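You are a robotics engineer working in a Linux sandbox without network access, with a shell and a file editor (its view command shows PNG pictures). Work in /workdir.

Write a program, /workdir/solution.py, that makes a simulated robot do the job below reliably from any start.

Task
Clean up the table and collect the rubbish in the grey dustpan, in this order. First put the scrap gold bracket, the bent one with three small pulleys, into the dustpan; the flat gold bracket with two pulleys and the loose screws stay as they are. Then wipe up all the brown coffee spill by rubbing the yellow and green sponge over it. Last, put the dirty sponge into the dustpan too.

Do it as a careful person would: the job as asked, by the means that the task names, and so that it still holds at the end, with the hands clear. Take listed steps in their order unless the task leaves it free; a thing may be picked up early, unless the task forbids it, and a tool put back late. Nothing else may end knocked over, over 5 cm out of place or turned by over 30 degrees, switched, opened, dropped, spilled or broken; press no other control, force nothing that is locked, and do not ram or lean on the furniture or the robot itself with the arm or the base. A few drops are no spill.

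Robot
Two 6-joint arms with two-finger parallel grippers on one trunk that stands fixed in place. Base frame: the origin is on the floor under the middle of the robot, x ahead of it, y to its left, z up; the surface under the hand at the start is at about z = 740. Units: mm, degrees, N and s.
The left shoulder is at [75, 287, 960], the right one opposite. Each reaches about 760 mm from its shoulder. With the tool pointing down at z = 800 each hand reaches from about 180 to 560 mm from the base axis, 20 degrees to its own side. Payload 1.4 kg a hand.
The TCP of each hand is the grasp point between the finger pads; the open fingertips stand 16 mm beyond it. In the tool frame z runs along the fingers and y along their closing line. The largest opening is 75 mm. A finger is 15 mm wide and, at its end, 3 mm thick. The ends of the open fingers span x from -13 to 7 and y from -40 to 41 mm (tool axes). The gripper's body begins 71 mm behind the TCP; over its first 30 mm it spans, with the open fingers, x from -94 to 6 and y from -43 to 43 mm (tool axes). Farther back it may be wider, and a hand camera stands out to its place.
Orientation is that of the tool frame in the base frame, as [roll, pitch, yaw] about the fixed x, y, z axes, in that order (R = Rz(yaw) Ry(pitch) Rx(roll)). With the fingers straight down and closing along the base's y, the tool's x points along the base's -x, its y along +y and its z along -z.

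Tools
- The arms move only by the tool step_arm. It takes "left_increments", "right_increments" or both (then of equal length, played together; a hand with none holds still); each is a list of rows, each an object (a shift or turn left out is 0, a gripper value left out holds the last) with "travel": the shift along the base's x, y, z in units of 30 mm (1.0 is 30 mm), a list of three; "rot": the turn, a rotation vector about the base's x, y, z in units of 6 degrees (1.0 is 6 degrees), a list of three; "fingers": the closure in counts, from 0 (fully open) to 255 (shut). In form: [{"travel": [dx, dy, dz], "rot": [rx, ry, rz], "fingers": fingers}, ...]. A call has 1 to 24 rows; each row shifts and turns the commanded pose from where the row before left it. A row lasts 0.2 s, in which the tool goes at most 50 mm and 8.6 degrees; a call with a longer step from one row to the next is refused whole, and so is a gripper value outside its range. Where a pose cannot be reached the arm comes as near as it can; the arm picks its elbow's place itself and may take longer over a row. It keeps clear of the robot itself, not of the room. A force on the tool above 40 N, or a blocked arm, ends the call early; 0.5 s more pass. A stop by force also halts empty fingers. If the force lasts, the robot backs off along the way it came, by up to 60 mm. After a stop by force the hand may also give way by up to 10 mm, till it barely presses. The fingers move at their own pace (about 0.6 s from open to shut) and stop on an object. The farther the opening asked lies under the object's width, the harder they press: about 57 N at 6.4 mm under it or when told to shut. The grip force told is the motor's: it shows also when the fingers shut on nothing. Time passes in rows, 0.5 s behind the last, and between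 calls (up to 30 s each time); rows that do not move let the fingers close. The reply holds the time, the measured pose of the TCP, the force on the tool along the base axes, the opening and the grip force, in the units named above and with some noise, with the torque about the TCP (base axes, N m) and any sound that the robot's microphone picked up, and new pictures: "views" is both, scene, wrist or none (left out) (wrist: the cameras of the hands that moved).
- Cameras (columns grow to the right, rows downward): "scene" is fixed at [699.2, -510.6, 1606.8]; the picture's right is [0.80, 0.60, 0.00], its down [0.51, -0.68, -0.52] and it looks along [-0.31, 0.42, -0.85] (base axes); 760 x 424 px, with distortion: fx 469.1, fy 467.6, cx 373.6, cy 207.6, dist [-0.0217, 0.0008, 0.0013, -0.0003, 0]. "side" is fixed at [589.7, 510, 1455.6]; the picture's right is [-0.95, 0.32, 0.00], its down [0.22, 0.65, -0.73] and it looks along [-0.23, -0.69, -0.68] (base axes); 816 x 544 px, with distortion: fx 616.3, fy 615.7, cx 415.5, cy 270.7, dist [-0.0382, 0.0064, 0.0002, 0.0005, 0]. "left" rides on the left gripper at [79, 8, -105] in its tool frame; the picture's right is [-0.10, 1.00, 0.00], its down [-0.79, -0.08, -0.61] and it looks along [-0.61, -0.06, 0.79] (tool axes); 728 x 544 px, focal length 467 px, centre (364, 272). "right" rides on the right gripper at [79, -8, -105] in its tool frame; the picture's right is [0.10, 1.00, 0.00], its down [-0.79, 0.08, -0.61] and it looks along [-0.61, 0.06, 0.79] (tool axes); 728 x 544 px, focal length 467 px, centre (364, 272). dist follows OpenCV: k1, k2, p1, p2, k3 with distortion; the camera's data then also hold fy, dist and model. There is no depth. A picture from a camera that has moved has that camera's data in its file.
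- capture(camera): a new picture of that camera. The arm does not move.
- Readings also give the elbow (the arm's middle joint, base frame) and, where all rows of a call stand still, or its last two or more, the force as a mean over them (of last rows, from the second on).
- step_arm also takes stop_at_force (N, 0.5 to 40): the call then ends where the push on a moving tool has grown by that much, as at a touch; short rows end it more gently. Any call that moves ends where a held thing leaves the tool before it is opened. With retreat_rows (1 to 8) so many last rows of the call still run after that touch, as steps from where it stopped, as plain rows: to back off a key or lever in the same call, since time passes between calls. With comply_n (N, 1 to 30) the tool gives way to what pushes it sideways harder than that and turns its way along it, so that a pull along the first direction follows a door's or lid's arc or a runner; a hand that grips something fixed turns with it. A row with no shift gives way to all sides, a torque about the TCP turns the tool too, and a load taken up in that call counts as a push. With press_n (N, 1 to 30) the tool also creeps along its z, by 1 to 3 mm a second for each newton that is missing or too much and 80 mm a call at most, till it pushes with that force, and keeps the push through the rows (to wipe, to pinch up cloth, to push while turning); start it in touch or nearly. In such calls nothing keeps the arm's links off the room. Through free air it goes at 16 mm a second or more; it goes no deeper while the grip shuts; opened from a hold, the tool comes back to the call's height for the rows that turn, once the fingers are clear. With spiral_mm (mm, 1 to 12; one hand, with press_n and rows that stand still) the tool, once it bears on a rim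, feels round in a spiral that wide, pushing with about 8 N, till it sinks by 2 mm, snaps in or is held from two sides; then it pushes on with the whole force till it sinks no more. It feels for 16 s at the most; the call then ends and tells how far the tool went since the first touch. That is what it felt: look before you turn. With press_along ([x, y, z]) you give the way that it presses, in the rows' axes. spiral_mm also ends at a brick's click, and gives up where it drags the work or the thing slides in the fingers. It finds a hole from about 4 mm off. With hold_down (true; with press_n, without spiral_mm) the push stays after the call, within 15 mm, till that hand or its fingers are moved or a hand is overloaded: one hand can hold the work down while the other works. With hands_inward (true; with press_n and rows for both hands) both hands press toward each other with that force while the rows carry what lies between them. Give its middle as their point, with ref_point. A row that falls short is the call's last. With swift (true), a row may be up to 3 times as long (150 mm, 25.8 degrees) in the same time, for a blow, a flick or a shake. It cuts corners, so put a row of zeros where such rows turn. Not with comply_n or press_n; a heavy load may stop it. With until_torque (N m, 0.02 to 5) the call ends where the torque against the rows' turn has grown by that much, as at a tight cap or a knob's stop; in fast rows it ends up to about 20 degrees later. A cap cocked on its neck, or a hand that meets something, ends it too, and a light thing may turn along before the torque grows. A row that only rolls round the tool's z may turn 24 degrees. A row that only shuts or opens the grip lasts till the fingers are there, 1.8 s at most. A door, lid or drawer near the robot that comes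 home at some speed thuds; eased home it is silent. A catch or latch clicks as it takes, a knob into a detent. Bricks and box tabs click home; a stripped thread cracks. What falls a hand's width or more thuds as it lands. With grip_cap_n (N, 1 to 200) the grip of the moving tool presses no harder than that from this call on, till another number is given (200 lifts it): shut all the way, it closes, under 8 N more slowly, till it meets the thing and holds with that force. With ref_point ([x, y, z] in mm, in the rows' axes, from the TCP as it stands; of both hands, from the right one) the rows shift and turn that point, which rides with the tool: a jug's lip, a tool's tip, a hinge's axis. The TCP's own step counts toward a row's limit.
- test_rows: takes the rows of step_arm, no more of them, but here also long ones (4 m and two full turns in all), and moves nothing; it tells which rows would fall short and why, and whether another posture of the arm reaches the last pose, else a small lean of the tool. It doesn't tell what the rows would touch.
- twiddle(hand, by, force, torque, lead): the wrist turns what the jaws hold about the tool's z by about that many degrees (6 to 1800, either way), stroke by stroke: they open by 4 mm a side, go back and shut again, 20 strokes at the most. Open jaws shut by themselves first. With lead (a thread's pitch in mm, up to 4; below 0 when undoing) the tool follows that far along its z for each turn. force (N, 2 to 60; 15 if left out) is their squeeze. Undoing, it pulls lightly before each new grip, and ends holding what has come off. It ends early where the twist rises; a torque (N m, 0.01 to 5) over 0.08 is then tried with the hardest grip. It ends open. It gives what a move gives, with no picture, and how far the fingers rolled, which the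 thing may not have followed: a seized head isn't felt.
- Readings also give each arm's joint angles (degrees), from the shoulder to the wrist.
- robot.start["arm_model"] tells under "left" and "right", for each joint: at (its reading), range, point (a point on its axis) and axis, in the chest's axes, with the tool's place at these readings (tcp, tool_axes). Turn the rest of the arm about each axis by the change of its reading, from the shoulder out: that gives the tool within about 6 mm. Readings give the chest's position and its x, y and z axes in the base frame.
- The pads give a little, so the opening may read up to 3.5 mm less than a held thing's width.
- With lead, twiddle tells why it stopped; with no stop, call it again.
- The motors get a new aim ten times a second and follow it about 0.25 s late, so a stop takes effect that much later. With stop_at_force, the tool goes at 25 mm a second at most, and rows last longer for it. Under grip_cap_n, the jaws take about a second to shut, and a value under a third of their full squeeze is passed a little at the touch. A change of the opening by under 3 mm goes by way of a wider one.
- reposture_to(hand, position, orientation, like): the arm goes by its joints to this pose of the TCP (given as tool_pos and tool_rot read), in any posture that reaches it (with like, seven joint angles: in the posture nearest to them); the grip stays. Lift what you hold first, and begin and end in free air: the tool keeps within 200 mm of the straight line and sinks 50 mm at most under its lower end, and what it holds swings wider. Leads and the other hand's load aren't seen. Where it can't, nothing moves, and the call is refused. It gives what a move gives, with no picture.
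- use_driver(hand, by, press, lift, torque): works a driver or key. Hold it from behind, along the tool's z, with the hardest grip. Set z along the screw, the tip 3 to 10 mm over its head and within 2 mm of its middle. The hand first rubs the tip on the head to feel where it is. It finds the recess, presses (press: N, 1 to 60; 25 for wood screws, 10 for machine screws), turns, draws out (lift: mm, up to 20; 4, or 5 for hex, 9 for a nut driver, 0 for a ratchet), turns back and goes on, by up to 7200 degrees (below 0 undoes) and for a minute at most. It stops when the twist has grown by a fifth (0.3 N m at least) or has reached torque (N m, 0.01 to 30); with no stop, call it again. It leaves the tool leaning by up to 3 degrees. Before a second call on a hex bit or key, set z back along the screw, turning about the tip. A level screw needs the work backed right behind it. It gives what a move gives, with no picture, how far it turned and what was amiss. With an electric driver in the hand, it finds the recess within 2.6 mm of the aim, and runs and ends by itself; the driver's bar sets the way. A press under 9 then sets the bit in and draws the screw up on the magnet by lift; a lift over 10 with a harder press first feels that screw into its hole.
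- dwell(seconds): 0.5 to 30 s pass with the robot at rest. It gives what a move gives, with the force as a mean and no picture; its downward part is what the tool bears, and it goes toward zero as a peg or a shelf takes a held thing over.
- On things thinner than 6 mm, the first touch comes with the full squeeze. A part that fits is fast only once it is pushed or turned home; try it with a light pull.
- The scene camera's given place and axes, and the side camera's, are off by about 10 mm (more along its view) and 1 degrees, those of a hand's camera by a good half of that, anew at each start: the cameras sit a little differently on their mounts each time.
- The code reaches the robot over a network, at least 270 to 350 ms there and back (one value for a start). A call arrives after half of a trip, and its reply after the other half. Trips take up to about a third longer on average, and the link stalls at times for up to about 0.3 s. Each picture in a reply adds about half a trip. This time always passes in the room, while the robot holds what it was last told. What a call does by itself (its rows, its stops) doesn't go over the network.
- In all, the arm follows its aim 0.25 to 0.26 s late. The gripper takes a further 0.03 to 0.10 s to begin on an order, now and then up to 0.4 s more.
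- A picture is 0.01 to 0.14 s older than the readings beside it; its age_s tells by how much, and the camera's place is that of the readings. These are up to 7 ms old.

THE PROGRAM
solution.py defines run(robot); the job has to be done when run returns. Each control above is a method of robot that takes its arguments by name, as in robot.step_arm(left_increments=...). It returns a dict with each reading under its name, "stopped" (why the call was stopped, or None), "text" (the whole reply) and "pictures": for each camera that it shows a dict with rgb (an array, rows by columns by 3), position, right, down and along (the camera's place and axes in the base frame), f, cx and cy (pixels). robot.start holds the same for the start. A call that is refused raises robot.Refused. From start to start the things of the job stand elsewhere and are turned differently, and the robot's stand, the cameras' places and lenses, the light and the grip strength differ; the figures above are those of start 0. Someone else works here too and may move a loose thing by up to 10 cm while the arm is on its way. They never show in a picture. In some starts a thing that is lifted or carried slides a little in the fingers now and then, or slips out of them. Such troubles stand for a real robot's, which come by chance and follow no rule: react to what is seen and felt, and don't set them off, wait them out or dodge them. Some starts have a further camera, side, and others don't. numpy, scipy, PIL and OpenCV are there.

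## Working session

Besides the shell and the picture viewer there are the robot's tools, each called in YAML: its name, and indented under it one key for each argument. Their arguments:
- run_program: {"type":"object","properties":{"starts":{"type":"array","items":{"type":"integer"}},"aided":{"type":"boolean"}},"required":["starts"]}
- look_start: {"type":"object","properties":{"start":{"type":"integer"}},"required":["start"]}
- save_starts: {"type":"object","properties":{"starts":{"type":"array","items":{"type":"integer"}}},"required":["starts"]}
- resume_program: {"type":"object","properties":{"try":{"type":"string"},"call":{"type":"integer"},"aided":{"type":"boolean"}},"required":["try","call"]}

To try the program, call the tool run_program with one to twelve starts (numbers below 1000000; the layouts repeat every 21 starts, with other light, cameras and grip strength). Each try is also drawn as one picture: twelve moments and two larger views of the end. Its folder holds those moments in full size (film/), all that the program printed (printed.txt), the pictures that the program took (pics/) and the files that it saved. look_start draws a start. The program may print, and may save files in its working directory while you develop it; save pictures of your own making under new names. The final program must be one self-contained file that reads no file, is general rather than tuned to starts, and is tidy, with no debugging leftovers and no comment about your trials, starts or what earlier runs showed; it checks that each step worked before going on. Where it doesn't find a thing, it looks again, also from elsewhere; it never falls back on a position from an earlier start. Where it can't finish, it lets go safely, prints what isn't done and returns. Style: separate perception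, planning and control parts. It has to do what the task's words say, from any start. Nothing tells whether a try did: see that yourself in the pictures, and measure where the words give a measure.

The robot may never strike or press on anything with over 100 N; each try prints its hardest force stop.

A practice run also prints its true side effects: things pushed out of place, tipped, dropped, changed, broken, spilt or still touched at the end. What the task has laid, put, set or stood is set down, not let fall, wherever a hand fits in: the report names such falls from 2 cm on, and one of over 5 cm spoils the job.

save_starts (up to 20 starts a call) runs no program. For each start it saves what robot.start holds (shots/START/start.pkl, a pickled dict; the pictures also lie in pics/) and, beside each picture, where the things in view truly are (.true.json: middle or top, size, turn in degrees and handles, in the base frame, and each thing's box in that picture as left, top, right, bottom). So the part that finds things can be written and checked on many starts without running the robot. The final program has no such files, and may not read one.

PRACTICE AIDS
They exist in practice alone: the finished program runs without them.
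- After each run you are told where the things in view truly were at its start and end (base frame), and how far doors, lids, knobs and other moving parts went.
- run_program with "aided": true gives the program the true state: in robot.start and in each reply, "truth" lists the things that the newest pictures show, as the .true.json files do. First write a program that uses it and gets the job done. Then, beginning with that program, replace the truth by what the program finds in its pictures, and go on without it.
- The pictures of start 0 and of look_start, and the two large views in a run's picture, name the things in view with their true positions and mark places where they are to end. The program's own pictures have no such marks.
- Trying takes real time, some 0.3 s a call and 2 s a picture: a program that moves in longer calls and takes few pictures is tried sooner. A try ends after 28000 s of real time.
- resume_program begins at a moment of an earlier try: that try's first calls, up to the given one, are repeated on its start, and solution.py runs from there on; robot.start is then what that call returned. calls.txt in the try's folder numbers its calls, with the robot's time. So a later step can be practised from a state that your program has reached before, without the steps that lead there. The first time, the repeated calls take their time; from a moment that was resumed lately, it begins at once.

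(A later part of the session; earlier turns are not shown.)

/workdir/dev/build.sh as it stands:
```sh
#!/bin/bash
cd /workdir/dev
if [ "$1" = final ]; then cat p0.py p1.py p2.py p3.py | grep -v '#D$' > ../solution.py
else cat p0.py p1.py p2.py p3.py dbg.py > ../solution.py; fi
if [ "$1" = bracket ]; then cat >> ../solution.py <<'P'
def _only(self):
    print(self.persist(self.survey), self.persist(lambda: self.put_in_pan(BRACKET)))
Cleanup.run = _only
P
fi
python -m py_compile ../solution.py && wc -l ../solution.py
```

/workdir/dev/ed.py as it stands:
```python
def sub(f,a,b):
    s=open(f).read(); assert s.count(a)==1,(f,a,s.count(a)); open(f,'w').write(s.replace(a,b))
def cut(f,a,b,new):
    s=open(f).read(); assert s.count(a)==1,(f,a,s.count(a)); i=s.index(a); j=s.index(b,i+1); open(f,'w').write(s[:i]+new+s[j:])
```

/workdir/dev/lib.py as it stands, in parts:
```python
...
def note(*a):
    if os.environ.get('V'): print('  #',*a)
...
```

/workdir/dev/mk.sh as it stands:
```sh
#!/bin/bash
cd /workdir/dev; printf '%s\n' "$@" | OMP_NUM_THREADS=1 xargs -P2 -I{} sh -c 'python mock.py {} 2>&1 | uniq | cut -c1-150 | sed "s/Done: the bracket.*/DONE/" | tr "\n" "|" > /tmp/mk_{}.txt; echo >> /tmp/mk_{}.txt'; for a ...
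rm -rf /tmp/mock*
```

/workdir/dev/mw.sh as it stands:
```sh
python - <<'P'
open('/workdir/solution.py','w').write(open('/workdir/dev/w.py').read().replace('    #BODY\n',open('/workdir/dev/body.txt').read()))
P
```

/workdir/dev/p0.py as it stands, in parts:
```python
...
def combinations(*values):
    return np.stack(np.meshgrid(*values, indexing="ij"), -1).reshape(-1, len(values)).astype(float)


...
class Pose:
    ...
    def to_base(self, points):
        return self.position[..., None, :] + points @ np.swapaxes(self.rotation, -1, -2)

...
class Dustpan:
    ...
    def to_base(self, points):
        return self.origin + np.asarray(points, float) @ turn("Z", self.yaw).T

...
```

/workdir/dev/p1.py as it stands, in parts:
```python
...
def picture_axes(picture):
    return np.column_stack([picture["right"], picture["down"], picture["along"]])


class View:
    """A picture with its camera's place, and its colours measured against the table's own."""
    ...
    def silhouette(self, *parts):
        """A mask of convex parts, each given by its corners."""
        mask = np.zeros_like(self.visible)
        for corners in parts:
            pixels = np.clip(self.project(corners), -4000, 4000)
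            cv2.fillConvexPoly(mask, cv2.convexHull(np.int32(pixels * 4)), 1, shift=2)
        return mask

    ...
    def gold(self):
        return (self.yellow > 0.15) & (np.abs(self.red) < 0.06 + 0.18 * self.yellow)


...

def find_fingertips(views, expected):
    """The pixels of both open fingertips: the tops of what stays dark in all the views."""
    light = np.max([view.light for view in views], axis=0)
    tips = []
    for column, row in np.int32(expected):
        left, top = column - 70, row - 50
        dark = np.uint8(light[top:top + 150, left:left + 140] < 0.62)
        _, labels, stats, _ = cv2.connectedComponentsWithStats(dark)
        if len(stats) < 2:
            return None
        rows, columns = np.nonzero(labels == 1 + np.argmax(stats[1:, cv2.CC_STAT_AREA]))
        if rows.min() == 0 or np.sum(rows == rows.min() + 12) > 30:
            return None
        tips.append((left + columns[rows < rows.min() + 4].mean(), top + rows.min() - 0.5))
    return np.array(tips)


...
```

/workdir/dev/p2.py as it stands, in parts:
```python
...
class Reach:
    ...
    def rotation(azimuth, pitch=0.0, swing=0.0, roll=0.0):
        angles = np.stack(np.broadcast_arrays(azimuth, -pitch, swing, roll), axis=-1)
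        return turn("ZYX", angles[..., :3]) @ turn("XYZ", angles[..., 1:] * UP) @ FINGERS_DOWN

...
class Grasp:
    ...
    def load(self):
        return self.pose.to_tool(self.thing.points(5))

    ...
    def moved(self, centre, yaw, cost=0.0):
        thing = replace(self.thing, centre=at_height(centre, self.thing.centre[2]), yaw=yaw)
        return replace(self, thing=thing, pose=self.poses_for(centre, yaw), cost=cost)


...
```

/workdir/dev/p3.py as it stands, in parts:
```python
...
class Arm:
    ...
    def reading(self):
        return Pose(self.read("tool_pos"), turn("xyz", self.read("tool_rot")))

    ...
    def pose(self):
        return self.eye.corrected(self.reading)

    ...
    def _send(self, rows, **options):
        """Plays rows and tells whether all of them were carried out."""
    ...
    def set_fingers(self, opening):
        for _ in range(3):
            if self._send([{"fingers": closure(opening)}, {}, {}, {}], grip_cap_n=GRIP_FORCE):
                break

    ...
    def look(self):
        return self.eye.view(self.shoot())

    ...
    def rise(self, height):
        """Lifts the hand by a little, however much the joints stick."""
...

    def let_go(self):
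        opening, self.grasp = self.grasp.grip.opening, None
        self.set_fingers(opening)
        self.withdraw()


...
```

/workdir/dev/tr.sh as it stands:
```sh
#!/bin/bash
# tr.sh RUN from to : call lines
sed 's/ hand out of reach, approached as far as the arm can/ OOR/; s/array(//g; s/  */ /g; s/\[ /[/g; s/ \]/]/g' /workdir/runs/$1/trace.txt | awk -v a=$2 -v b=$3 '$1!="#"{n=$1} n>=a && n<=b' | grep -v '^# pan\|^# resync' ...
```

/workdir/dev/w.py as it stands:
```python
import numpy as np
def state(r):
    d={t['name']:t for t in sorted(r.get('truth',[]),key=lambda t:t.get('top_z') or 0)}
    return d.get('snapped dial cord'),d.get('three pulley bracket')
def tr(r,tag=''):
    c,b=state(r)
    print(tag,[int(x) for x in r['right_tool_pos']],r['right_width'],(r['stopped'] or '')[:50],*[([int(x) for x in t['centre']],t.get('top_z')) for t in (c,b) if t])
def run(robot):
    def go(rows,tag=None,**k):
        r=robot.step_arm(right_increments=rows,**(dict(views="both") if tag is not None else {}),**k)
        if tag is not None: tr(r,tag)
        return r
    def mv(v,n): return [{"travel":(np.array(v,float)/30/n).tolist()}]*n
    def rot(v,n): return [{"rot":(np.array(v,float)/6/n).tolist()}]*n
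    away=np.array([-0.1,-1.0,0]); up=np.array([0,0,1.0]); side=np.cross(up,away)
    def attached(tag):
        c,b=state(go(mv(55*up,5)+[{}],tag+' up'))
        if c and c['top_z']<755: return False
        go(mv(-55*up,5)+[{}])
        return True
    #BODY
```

View /workdir/dev/pics/a.png

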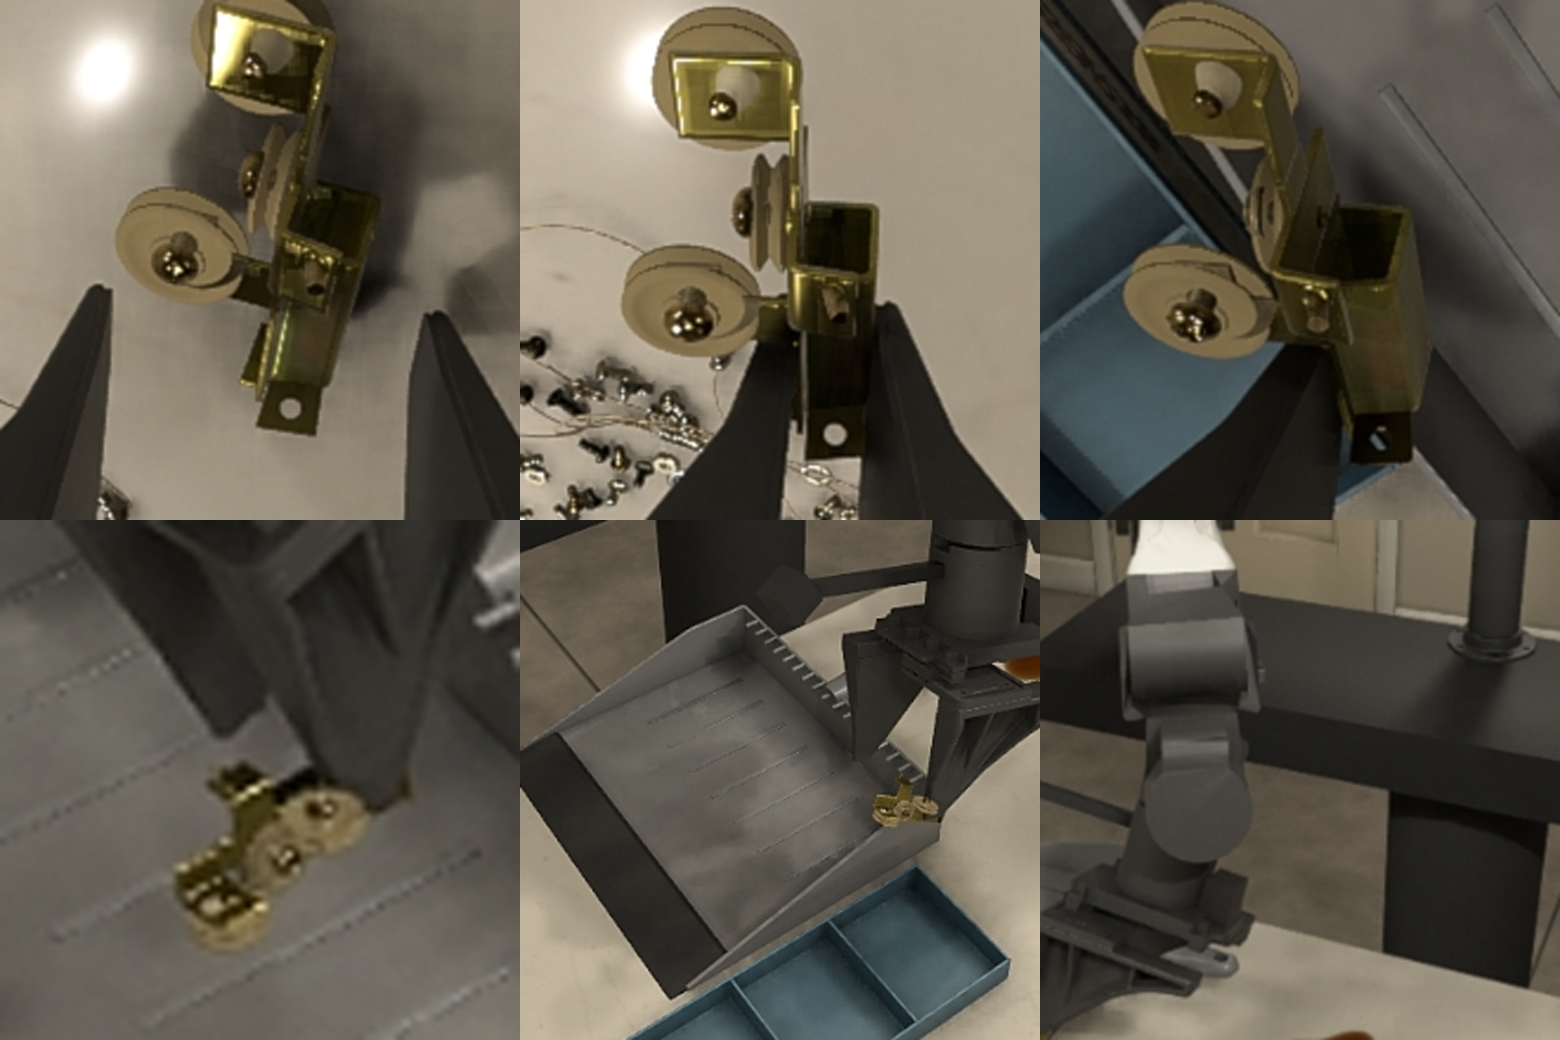

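```bash
cd /workdir/dev; ./tr.sh 045_start76 82 112 130 | cut -c1-130 | grep -v 'n 1 p' | head -40; cat > body.txt <<'E'
    def stuck(tag):
        c,b=state(go([{}],tag))
        return not (b and b['centre'][2]<762)
    x=np.array([1.,0,0]); y=np.array([0,1.,0])
    go(mv(15*up,2))
    go((mv(50*up,1)+mv(-50*up,1))*4+[{}],swift=True)
    if not stuck('shake'): return
    go([{"fingers":0},{"fingers":200},{"fingers":0},{"fingers":120}])
    if not stuck('flap'): return
    go(rot(20*up,1)+(rot(-25*up,1)+rot(25*up,1))*3+rot(-20*up,1)+[{}],swift=True)
    if not stuck('twist'): return
    go([{"fingers":255},{},{},{}],'regrip',grip_cap_n=10)
    go([{"fingers":190},{},{},{}])
    if not stuck('regrip'): return
    go(rot(30*x,5),'tilted')
    go(mv(-35*up,5),'pressed')
    go(mv(35*up,5)+rot(-30*x,5))
    if not stuck('lever'): return
E
sh mw.sh
```

```text
83 r t 138.7 n 7 p [507.4 -172.5 872.2] e [-1.1 -4. -3.] [-0.6 0.4 0.3] f [0.1 -0.5 -1.1] w 75.0 0.1 sl 22 
85 r t 142.2 n 4 p [544.8 -147.2 874.9] e [-1.2 -1.7 3.4] [0.4 0.2 -0.1] f [-1.8 -1.2 -0.3] w 75.0 0.0 sl 20 
87 r t 145.6 n 4 p [580.1 -114.1 868.8] e [-1.5 -1.1 4.6] [0.4 0.3 -0.3] f [4.4 2. 0.9] w 75.0 0.0 sl 17 
# check bracket rough ([509.2, -254.1, 753.5]), 74, [56.4, 38.8, 27.]), False)
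90 r t 150.1 n 8 p [489.8 -209.2 876.5] e [2.5 -0.4 1.1] [-0.1 0.2 0.9] f [8.6 4.2 1.2] w 75.0 0.0 sl 16 
92 r t 153.9 n 6 p [542.4 -220.7 865.8] e [-1.5 0.5 -8.] [0.4 1.2 0.2] f [9. 4.4 0.2] w 75.0 0.1 sl 23 
94 r t 157.1 n 3 p [570.7 -198. 862.5] e [-2. -4.1 -5.8] [0.1 1.3 -0.1] f [12.1 6.1 -0.9] w 75.0 0.1 sl 30 
96 r t 162.9 n 17 p [293.3 -333.4 982.] e [1.9 0.2 2.3] [-0.3 0.1 0.6] f [4.6 -0.7 1.5] w 75.0 0.1 sl 36 
99 r t 168.4 n 17 p [364.4 -45.3 1030.] e [0.9 -4.8 4.1] [-0.3 -0.7 0.3] f [2.9 0.7 1.4] w 75.0 0.1 sl 24 
101 r t 173.4 n 14 p [375.3 -298.1 1028.] e [-1.8 0.7 -1.3] [-0.2 0.1 0.3] f [1.3 1.1 -0.1] w 75.0 0.1 sl 19 
103 r t 177.5 n 9 p [506.7 -352.5 1026.] e [-1.3 1.6 5.8] [-0.5 -0.2 0.7] f [-7.3 4.6 -4.1] w 75.0 0.1 sl 42 
105 r t 182.4 n 14 p [511.5 -113.1 1017.5] e [1.2 -2.9 5.1] [-0. -0.5 -0.1] f [-1.1 -1.6 -1.1] w 75.0 0.2 sl 30 
107 r t 188.0 n 17 p [293.8 -333. 983.] e [2.4 0.6 3.3] [0.4 -0.1 0.3] f [5.1 0.6 1.2] w 75.0 0.1 sl 36 heard: thud, thud
108 l t 191.4 n 13 p [315.7 104.4 1024.5] e [-1.4 0.1 1.4] [-0.3 -0.1 0.4] f [-5.2 5.3 -4.1] w 75.0 0.2 sl 20 heard: thud
110 l t 195.8 n 11 p [292.5 303.9 1022.6] e [1.1 -0.5 -0.5] [0.2 0.1 -0.] f [0.1 -1.3 -0.2] w 75.0 0.1 sl 21 
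112 l t 200.4 n 12 p [484.1 361.5 1034.3] e [-1.1 -0.9 -0.1] [-0.4 0.1 0.1] f [0.7 0.3 0.1] w 75.0 0.0 sl 46 
```

resume_program:
  try: "045_start76"
  call: 72
  aided: true

```text
start 76: the program ran to its end; ended at 138 s after 7 calls; force stops 0; side effects: dust sponge was laid on the spill, not wiped over it; picture: runs/047_start76/film.png
truly, at the start (base frame, mm): three pulley bracket middle [604.0, -140.0, 753.0], turned 94.0 degrees; dustpan middle [445.0, -232.0, 772.0], turned -90.0 degrees; sponge middle [428.0, 301.0, 756.0]; dial cord pulley middle [620.0, 122.0, 749.0], turned to -0.0 degrees (shut 0.0, open 360.0); two pulley bracket middle [630.0, 110.0, 746.0], turned -90.0 degrees; dial pointer carriage middle [638.0, 79.0, 747.0], turned -86.0 degrees; 13 mm flat washer middle [623.0, 29.0, 740.0], turned -39.0 degrees; dial cord pulley middle [650.0, 101.0, 749.0], turned to -0.0 degrees (shut 0.0, open 360.0); 12.8 mm crowned washer middle [661.0, 48.0, 740.0], turned -73.0 degrees
truly, at the end (base frame, mm): three pulley bracket middle [538.0, -249.0, 756.0], turned 120.0 degrees; dustpan middle [443.0, -232.0, 772.0], turned -90.0 degrees; sponge middle [428.0, 301.0, 756.0]; dial cord pulley middle [536.0, -256.0, 753.0], turned to 1.0 degrees (shut 0.0, open 360.0); dial cord pulley middle [541.0, -271.0, 751.0], turned to -3.3 degrees (shut 0.0, open 360.0); dial cord pulley middle [545.0, -248.0, 751.0], turned to 5.5 degrees (shut 0.0, open 360.0); sorting tray middle [628.0, -335.0, 750.0], turned -90.0 degrees; 6 mm pan head screw middle [646.0, -59.0, 742.0], turned -158.0 degrees; snapped dial cord middle [647.0, -46.0, 751.0]; 5 mm pan head screw middle [636.0, -37.0, 742.0], turned -81.0 degrees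; 5 mm pan head screw middle [644.0, -29.0, 742.0], turned 14.0 degrees; 5 mm pan head screw middle [660.0, -39.0, 742.0], turned 15.0 degrees; 6 mm pan head screw middle [672.0, -48.0, 742.0], turned 72.0 degrees; split washer middle [629.0, -16.0, 740.0], turned -28.0 degrees; 6 mm pan head screw middle [668.0, -43.0, 742.0], turned 88.0 degrees; 5 mm pan head screw middle [658.0, -31.0, 742.0], turned -19.0 degrees
truly, parts that move: dial cord pulley turns from 0 (shut) to 360 (open) degrees: -0 at the start, -0 to -0 on the way, -0 at the end; dial cord pulley turns from 0 (shut) to 360 (open) degrees: -0 at the start, -0 to -0 on the way, -0 at the end; dial cord pulley turns from 0 (shut) to 360 (open) degrees: 0.5 at the start, 0.5 to 0.5 on the way, 0.5 at the end; dial cord pulley turns from 0 (shut) to 360 (open) degrees: 4.7 at the start, 4.7 to 4.7 on the way, 4.7 at the end; dial cord pulley turns from 0 (shut) to 360 (open) degrees: 1.1 at the start, 1.1 to 1.1 on the way, 1.1 at the end; dial cord pulley turns from 0 (shut) to 360 (open) degrees: 0.5 at the start, 0.5 to 0.5 on the way, 0.5 at the end; dial cord pulley turns from 0 (shut) to 360 (open) degrees: 4.7 at the start, 4.7 to 4.7 on the way, 4.7 at the end; dial cord pulley turns from 0 (shut) to 360 (open) degrees: 1.1 at the start, 1.1 to 1.1 on the way, 1.1 at the end
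shake [496, -249, 792] 40.0  ([647, -46, 751], 768.0) ([521, -263, 792], None)
flap [493, -249, 788] 39.9  ([647, -46, 751], 768.0) ([517, -263, 788], None)
twist [493, -251, 782] 39.9  ([647, -46, 751], 768.0) ([538, -249, 756], None)
```

```bash
cd /workdir/dev; cat > body.txt <<'E'
    from scipy.spatial.transform import Rotation
    def stuck(tag):
        c,b=state(go([{}],tag))
        return not (b and b['centre'][2]<762)
    z=Rotation.from_euler('xyz',robot.start['right_tool_rot'],degrees=True).as_matrix()[:,2]
    go(mv(15*up,2))
    for i in range(6):
        go(rot(12*z,1)+(rot(-24*z,1)+rot(24*z,1))*4+rot(-12*z,1)+[{}],swift=True)
        if not stuck('twist'): return
    for i in range(6):
        go(rot(12*up,1)+(rot(-24*up,1)+rot(24*up,1))*4+rot(-12*up,1)+[{}],swift=True)
        if not stuck('twist up'): return
E
sh mw.sh
```

```text
(no output)
```

resume_program:
  try: "045_start76"
  call: 72
  aided: true

```text
start 76: the program ran to its end; ended at 150 s after 13 calls; force stops 0; side effects: dust sponge was laid on the spill, not wiped over it; three pulley bracket was let fall 3 cm into its place; picture: runs/048_start76/film.png
truly, at the start (base frame, mm): three pulley bracket middle [604.0, -140.0, 753.0], turned 94.0 degrees; dustpan middle [445.0, -232.0, 772.0], turned -90.0 degrees; sponge middle [428.0, 301.0, 756.0]; dial cord pulley middle [620.0, 122.0, 749.0], turned to -0.0 degrees (shut 0.0, open 360.0); two pulley bracket middle [630.0, 110.0, 746.0], turned -90.0 degrees; dial pointer carriage middle [638.0, 79.0, 747.0], turned -86.0 degrees; 13 mm flat washer middle [623.0, 29.0, 740.0], turned -39.0 degrees; dial cord pulley middle [650.0, 101.0, 749.0], turned to -0.0 degrees (shut 0.0, open 360.0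); 12.8 mm crowned washer middle [661.0, 48.0, 740.0], turned -73.0 degrees
truly, at the end (base frame, mm): three pulley bracket middle [541.0, -256.0, 757.0], turned 120.0 degrees; dustpan middle [443.0, -232.0, 772.0], turned -90.0 degrees; sponge middle [428.0, 301.0, 756.0]; dial cord pulley middle [542.0, -262.0, 751.0], turned to 1.0 degrees (shut 0.0, open 360.0); dial cord pulley middle [549.0, -255.0, 760.0], turned to 7.2 degrees (shut 0.0, open 360.0); dial cord pulley middle [550.0, -276.0, 748.0], turned to -0.3 degrees (shut 0.0, open 360.0); sorting tray middle [628.0, -335.0, 750.0], turned -90.0 degrees; 6 mm pan head screw middle [646.0, -59.0, 742.0], turned -158.0 degrees; snapped dial cord middle [647.0, -46.0, 751.0]; 5 mm pan head screw middle [636.0, -37.0, 742.0], turned -81.0 degrees; 5 mm pan head screw middle [644.0, -29.0, 742.0], turned 14.0 degrees; 5 mm pan head screw middle [660.0, -39.0, 742.0], turned 15.0 degrees; 6 mm pan head screw middle [672.0, -48.0, 742.0], turned 72.0 degrees; split washer middle [629.0, -16.0, 740.0], turned -28.0 degrees; 6 mm pan head screw middle [668.0, -43.0, 742.0], turned 88.0 degrees; 5 mm pan head screw middle [658.0, -31.0, 742.0], turned -19.0 degrees
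truly, parts that move: dial cord pulley turns from 0 (shut) to 360 (open) degrees: -0 at the start, -0 to -0 on the way, -0 at the end; dial cord pulley turns from 0 (shut) to 360 (open) degrees: -0 at the start, -0 to -0 on the way, -0 at the end; dial cord pulley turns from 0 (shut) to 360 (open) degrees: 0.5 at the start, 0.5 to 0.5 on the way, 0.5 at the end; dial cord pulley turns from 0 (shut) to 360 (open) degrees: 4.7 at the start, 4.7 to 4.7 on the way, 4.7 at the end; dial cord pulley turns from 0 (shut) to 360 (open) degrees: 1.1 at the start, 1.1 to 1.1 on the way, 1.1 at the end; dial cord pulley turns from 0 (shut) to 360 (open) degrees: 0.5 at the start, 0.5 to 0.5 on the way, 0.5 at the end; dial cord pulley turns from 0 (shut) to 360 (open) degrees: 4.7 at the start, 4.7 to 4.7 on the way, 4.7 at the end; dial cord pulley turns from 0 (shut) to 360 (open) degrees: 1.1 at the start, 1.1 to 1.1 on the way, 1.1 at the end
twist [494, -249, 785] 40.0  ([647, -46, 751], 768.0) ([518, -263, 784], None)
twist [492, -249, 784] 40.0  ([647, -46, 751], 768.0) ([517, -263, 783], None)
twist [493, -249, 784] 40.0  ([647, -46, 751], 768.0) ([517, -263, 782], None)
twist [493, -249, 784] 40.0  ([647, -46, 751], 768.0) ([517, -264, 783], None)
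twist [494, -249, 786] 40.0  ([647, -46, 751], 768.0) ([519, -264, 785], None)
twist [495, -248, 786] 40.0  ([647, -46, 751], 768.0) ([541, -256, 757], None)
```

```bash
cd /workdir/dev; sed -n 1,125p p1.py
```

```text
# --------------------------------------------------------------------------------------------------
# Perception
# --------------------------------------------------------------------------------------------------

def disc(radius):
    size = 2 * max(1, int(round(radius))) + 1
    return cv2.getStructuringElement(cv2.MORPH_ELLIPSE, (size, size))


def opened(mask, radius):
    return cv2.morphologyEx(np.uint8(mask), cv2.MORPH_OPEN, disc(radius))


def closed(mask, radius):
    return cv2.morphologyEx(np.uint8(mask), cv2.MORPH_CLOSE, disc(radius))


def grown(mask, radius):
    return cv2.dilate(np.uint8(mask), disc(radius)) > 0


def picture_axes(picture):
    return np.column_stack([picture["right"], picture["down"], picture["along"]])


class View:
    """A picture with its camera's place, and its colours measured against the table's own."""

    def __init__(self, picture, origin, axes, white=None):
        self.origin, self.axes = np.asarray(origin, float), axes
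        self.focal = np.array([picture["f"], picture.get("fy", picture["f"])])
        self.middle = np.array([picture["cx"], picture["cy"]]) - 0.5
        self.radial = np.asarray(picture.get("dist", (0.0, 0.0)), float)[:2]
        rgb = cv2.GaussianBlur(np.asarray(picture["rgb"], np.float32), (0, 0), 0.8)
        self.visible = np.zeros(rgb.shape[:2], np.uint8)
        self.visible[1:-1, 1:-1] = 1
        table = self._table_colour(rgb)
        self.white = table / table.mean() if white is None else white
        logs = np.log(rgb / self.white + 6).astype(np.float32)
        self.red = logs[..., 0] - logs[..., 1]
        self.yellow = logs[..., 1] - logs[..., 2]
        self.warm = self.red + self.yellow
        self.light = (rgb.mean(axis=2) / table.mean()).astype(np.float32)

    def _table_colour(self, rgb):
        grid = Grid(WORK_LOW, WORK_HIGH, 6.0)
        colours = self.top_down(rgb, grid)[self.top_down(self.visible, grid) > 0]
        if len(colours) < 100:
            colours = rgb[::8, ::8].reshape(-1, 3)
        light = colours.sum(axis=1)
        return np.median(colours[light >= np.median(light)], axis=0) + 1e-3

    def _stretch(self, flat):
        squared = np.minimum(np.sum(flat ** 2, axis=-1, keepdims=True), 2.0)
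        return 1 + self.radial[0] * squared + self.radial[1] * squared ** 2

    def project(self, points):
        local = (np.asarray(points, float) - self.origin) @ self.axes
        flat = local[..., :2] / np.maximum(local[..., 2:], 5.0)
        return flat * self._stretch(flat) * self.focal + self.middle

    def rays(self, pixels):
        flat = bent = (np.asarray(pixels, float) - self.middle) / self.focal
        for _ in range(3):
            flat = bent / self._stretch(flat)
        return np.concatenate([flat, np.ones_like(flat[..., :1])], axis=-1) @ self.axes.T

    def to_plane(self, pixels, z=TABLE_Z):
        rays = self.rays(pixels)
        return self.origin + rays * (z - self.origin[2]) / np.minimum(rays[..., 2:], -1e-3)

    def top_down(self, layer, grid, z=TABLE_Z):
        pixels = self.project(grid.points(z)).astype(np.float32)
        return cv2.remap(layer, pixels[..., 0], pixels[..., 1], cv2.INTER_LINEAR)

    def pixel_size(self, point):
        return (point - self.origin) @ self.axes[:, 2] / self.focal[0]

    def silhouette(self, *parts):
        """A mask of convex parts, each given by its corners."""
        mask = np.zeros_like(self.visible)
        for corners in parts:
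            pixels = np.clip(self.project(corners), -4000, 4000)
            cv2.fillConvexPoly(mask, cv2.convexHull(np.int32(pixels * 4)), 1, shift=2)
        return mask

    def filled(self, outline):
        return cv2.fillPoly(np.zeros_like(self.visible), [outline], 1) > 0

    def hide(self, parts, margin):
        self.visible[grown(self.silhouette(*parts), margin)] = 0

    def share_in_sight(self, thing):
        return cv2.mean(self.visible, self.silhouette(*thing.parts() or [thing.points()]))[0]

    def outlines(self, mask):
        """The outline of each patch of a mask, and which of its points are true edges."""
        clear = cv2.erode(self.visible, disc(2))
        found, _ = cv2.findContours(np.uint8(mask) & self.visible, cv2.RETR_EXTERNAL,
                                    cv2.CHAIN_APPROX_NONE)
        found = [outline[:, 0] for outline in found if len(outline) >= 12]
        return [(outline, clear[outline[:, 1], outline[:, 0]] > 0) for outline in found]

    def coffee(self):
        return (self.red > 0.2) & (self.yellow > self.red) & (self.yellow < 3.5 * self.red)

    def green(self):
        return (self.red < -0.15) & (self.yellow > 0.08)

    def gold(self):
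        return (self.yellow > 0.15) & (np.abs(self.red) < 0.06 + 0.18 * self.yellow)


def principal_box(points, smear):
    """Centre, direction, length and width of an outline that a slanting view has smeared."""
    moments = cv2.moments(np.float32(points[:, :2]))
    spread = np.array([[moments["mu20"], moments["mu11"]], [moments["mu11"], moments["mu02"]]])
    spread = spread / moments["m00"] - np.outer(smear[:2], smear[:2]) / 16
    yaw = np.degrees(np.arctan2(2 * spread[0, 1], spread[0, 0] - spread[1, 1])) / 2
    axes = turn("Z", yaw)
    local = points @ axes
    length, width, _ = np.sqrt(np.maximum(np.ptp(local, axis=0) ** 2 - (smear @ axes) ** 2, 0))
    return axes @ (local.min(axis=0) + local.max(axis=0)) / 2, yaw, length, width
```

```bash
cd /workdir/dev; python - <<'E'
from ed import *
sub('p1.py','def find_fingertips(','''def rides_along(before, after, space):
    """Whether a gold thing in that space looks the same to a hand's camera after the hand has moved."""
    mask = before.gold() & (before.silhouette(space) > 0)
    note("rides", mask.sum(), np.corrcoef(before.light[mask], after.light[mask])[0, 1] if mask.sum() > 9 else 0)  #D
    return mask.sum() > 1500 and np.corrcoef(before.light[mask], after.light[mask])[0, 1] > 0.8


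def find_fingertips(''')
sub('p3.py','''    def let_go(self):
        opening, self.grasp = self.grasp.grip.opening, None
        self.set_fingers(opening)
''','''    def shake_off(self):
        """Lifts the open hand a little, and shakes it for as long as a thing clings to a finger."""
        before, space = self.look(), self.pose.to_base(combinations([-40, 50], [-50, 50], [0, 35]))
        self.rise(10.0)
        axis = self.reading.rotation[:, 2]
        rows = [{"rot": (axis * angle / 6).tolist()} for angle in (12, *[-24, 24] * 9, -12, 0)]
        for _ in range(15):
            if not rides_along(before, self.look(), space):
                return
            self._send(rows, swift=True)

    def let_go(self):
        opening, self.grasp = self.grasp.grip.opening, None
        self.set_fingers(opening)
        self.shake_off()
''')
E
cat lib.py | head -30; cat > g14.py <<'E'
from lib import *
import json,glob
def V(f):
    j=json.load(open(f[:-3]+'json')); j['rgb']=cv2.imread(f)[...,::-1]; return View(j,j['position'],picture_axes(j))
for run in ('046_start76','047_start76','048_start76'):
    vs=[V(f) for f in sorted(glob.glob(f'/workdir/runs/{run}/pics/*right.png'))]
    if run[2]=='6': a=vs[0]
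    m=a.gold(); print(run,m.sum(),[round(np.corrcoef(a.light[m],b.light[m])[0,1],2) for b in vs],[round((m&b.gold()).sum()/m.sum(),2) for b in vs])
E
python g14.py | sed 's/np.float64//g'
```

```text
import os
def note(*a):
    if os.environ.get('V'): print('  #',*a)
exec(''.join(open(f'/workdir/dev/p{i}.py').read() for i in range(4)))
from mont import load,mont
import pickle,glob,time
np.set_printoptions(precision=1,suppress=True,linewidth=200)
def loadlog(run):
    L=pickle.load(open(f'/workdir/runs/{run}/log.pkl','rb'))
    for _,o in L:
        for c in o['pictures'].values(): c['rgb']=cv2.imdecode(c['rgb'],1)
    return L
def shot(o,h): return Shot(o['pictures'][h],Pose(np.array(o[h+'_tool_pos']),turn('xyz',o[h+'_tool_rot'])),o[h+'_width'])
046_start76 10542 [(1.0), (0.88), (0.87), (0.87), (0.85), (0.85), (0.85), (0.79)] [(1.0), (0.83), (0.83), (0.82), (0.8), (0.8), (0.82), (0.8)]
047_start76 10542 [(0.86), (0.82), (0.1)] [(0.83), (0.8), (0.29)]
048_start76 10542 [(0.87), (0.88), (0.87), (0.86), (0.83), (-0.09)] [(0.78), (0.78), (0.78), (0.77), (0.77), (0.28)]
```

```bash
cd /workdir/dev; sed -i 's/after.light\[mask\])\[0, 1\] > 0.8/after.light[mask])[0, 1] > 0.7/' p1.py; ./build.sh; ./mk.sh 1 2:slipB,slipS
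```

```text
1854 ../solution.py
== 1|DONE|  calls 204 dirt 0 {'B': ([ 42., -72.]), 'S': ([43., 19.])} fall {'B': 5, 'S': 5} panhits 0 unused set() 14s|
== 2:slipB,slipS|TROUBLE the right arm was stopped: the held thing left the tool|TROUBLE the bracket is not in the hand|TROUBLE the left arm was stopped: the held thing left the tool|DONE|  calls 287 dirt 0 {'B': ([ 44., -62.]), 'S': ([47., 41.])} fall {'B': 5, 'S': 5} panhits 0 unused set() 25s|
```

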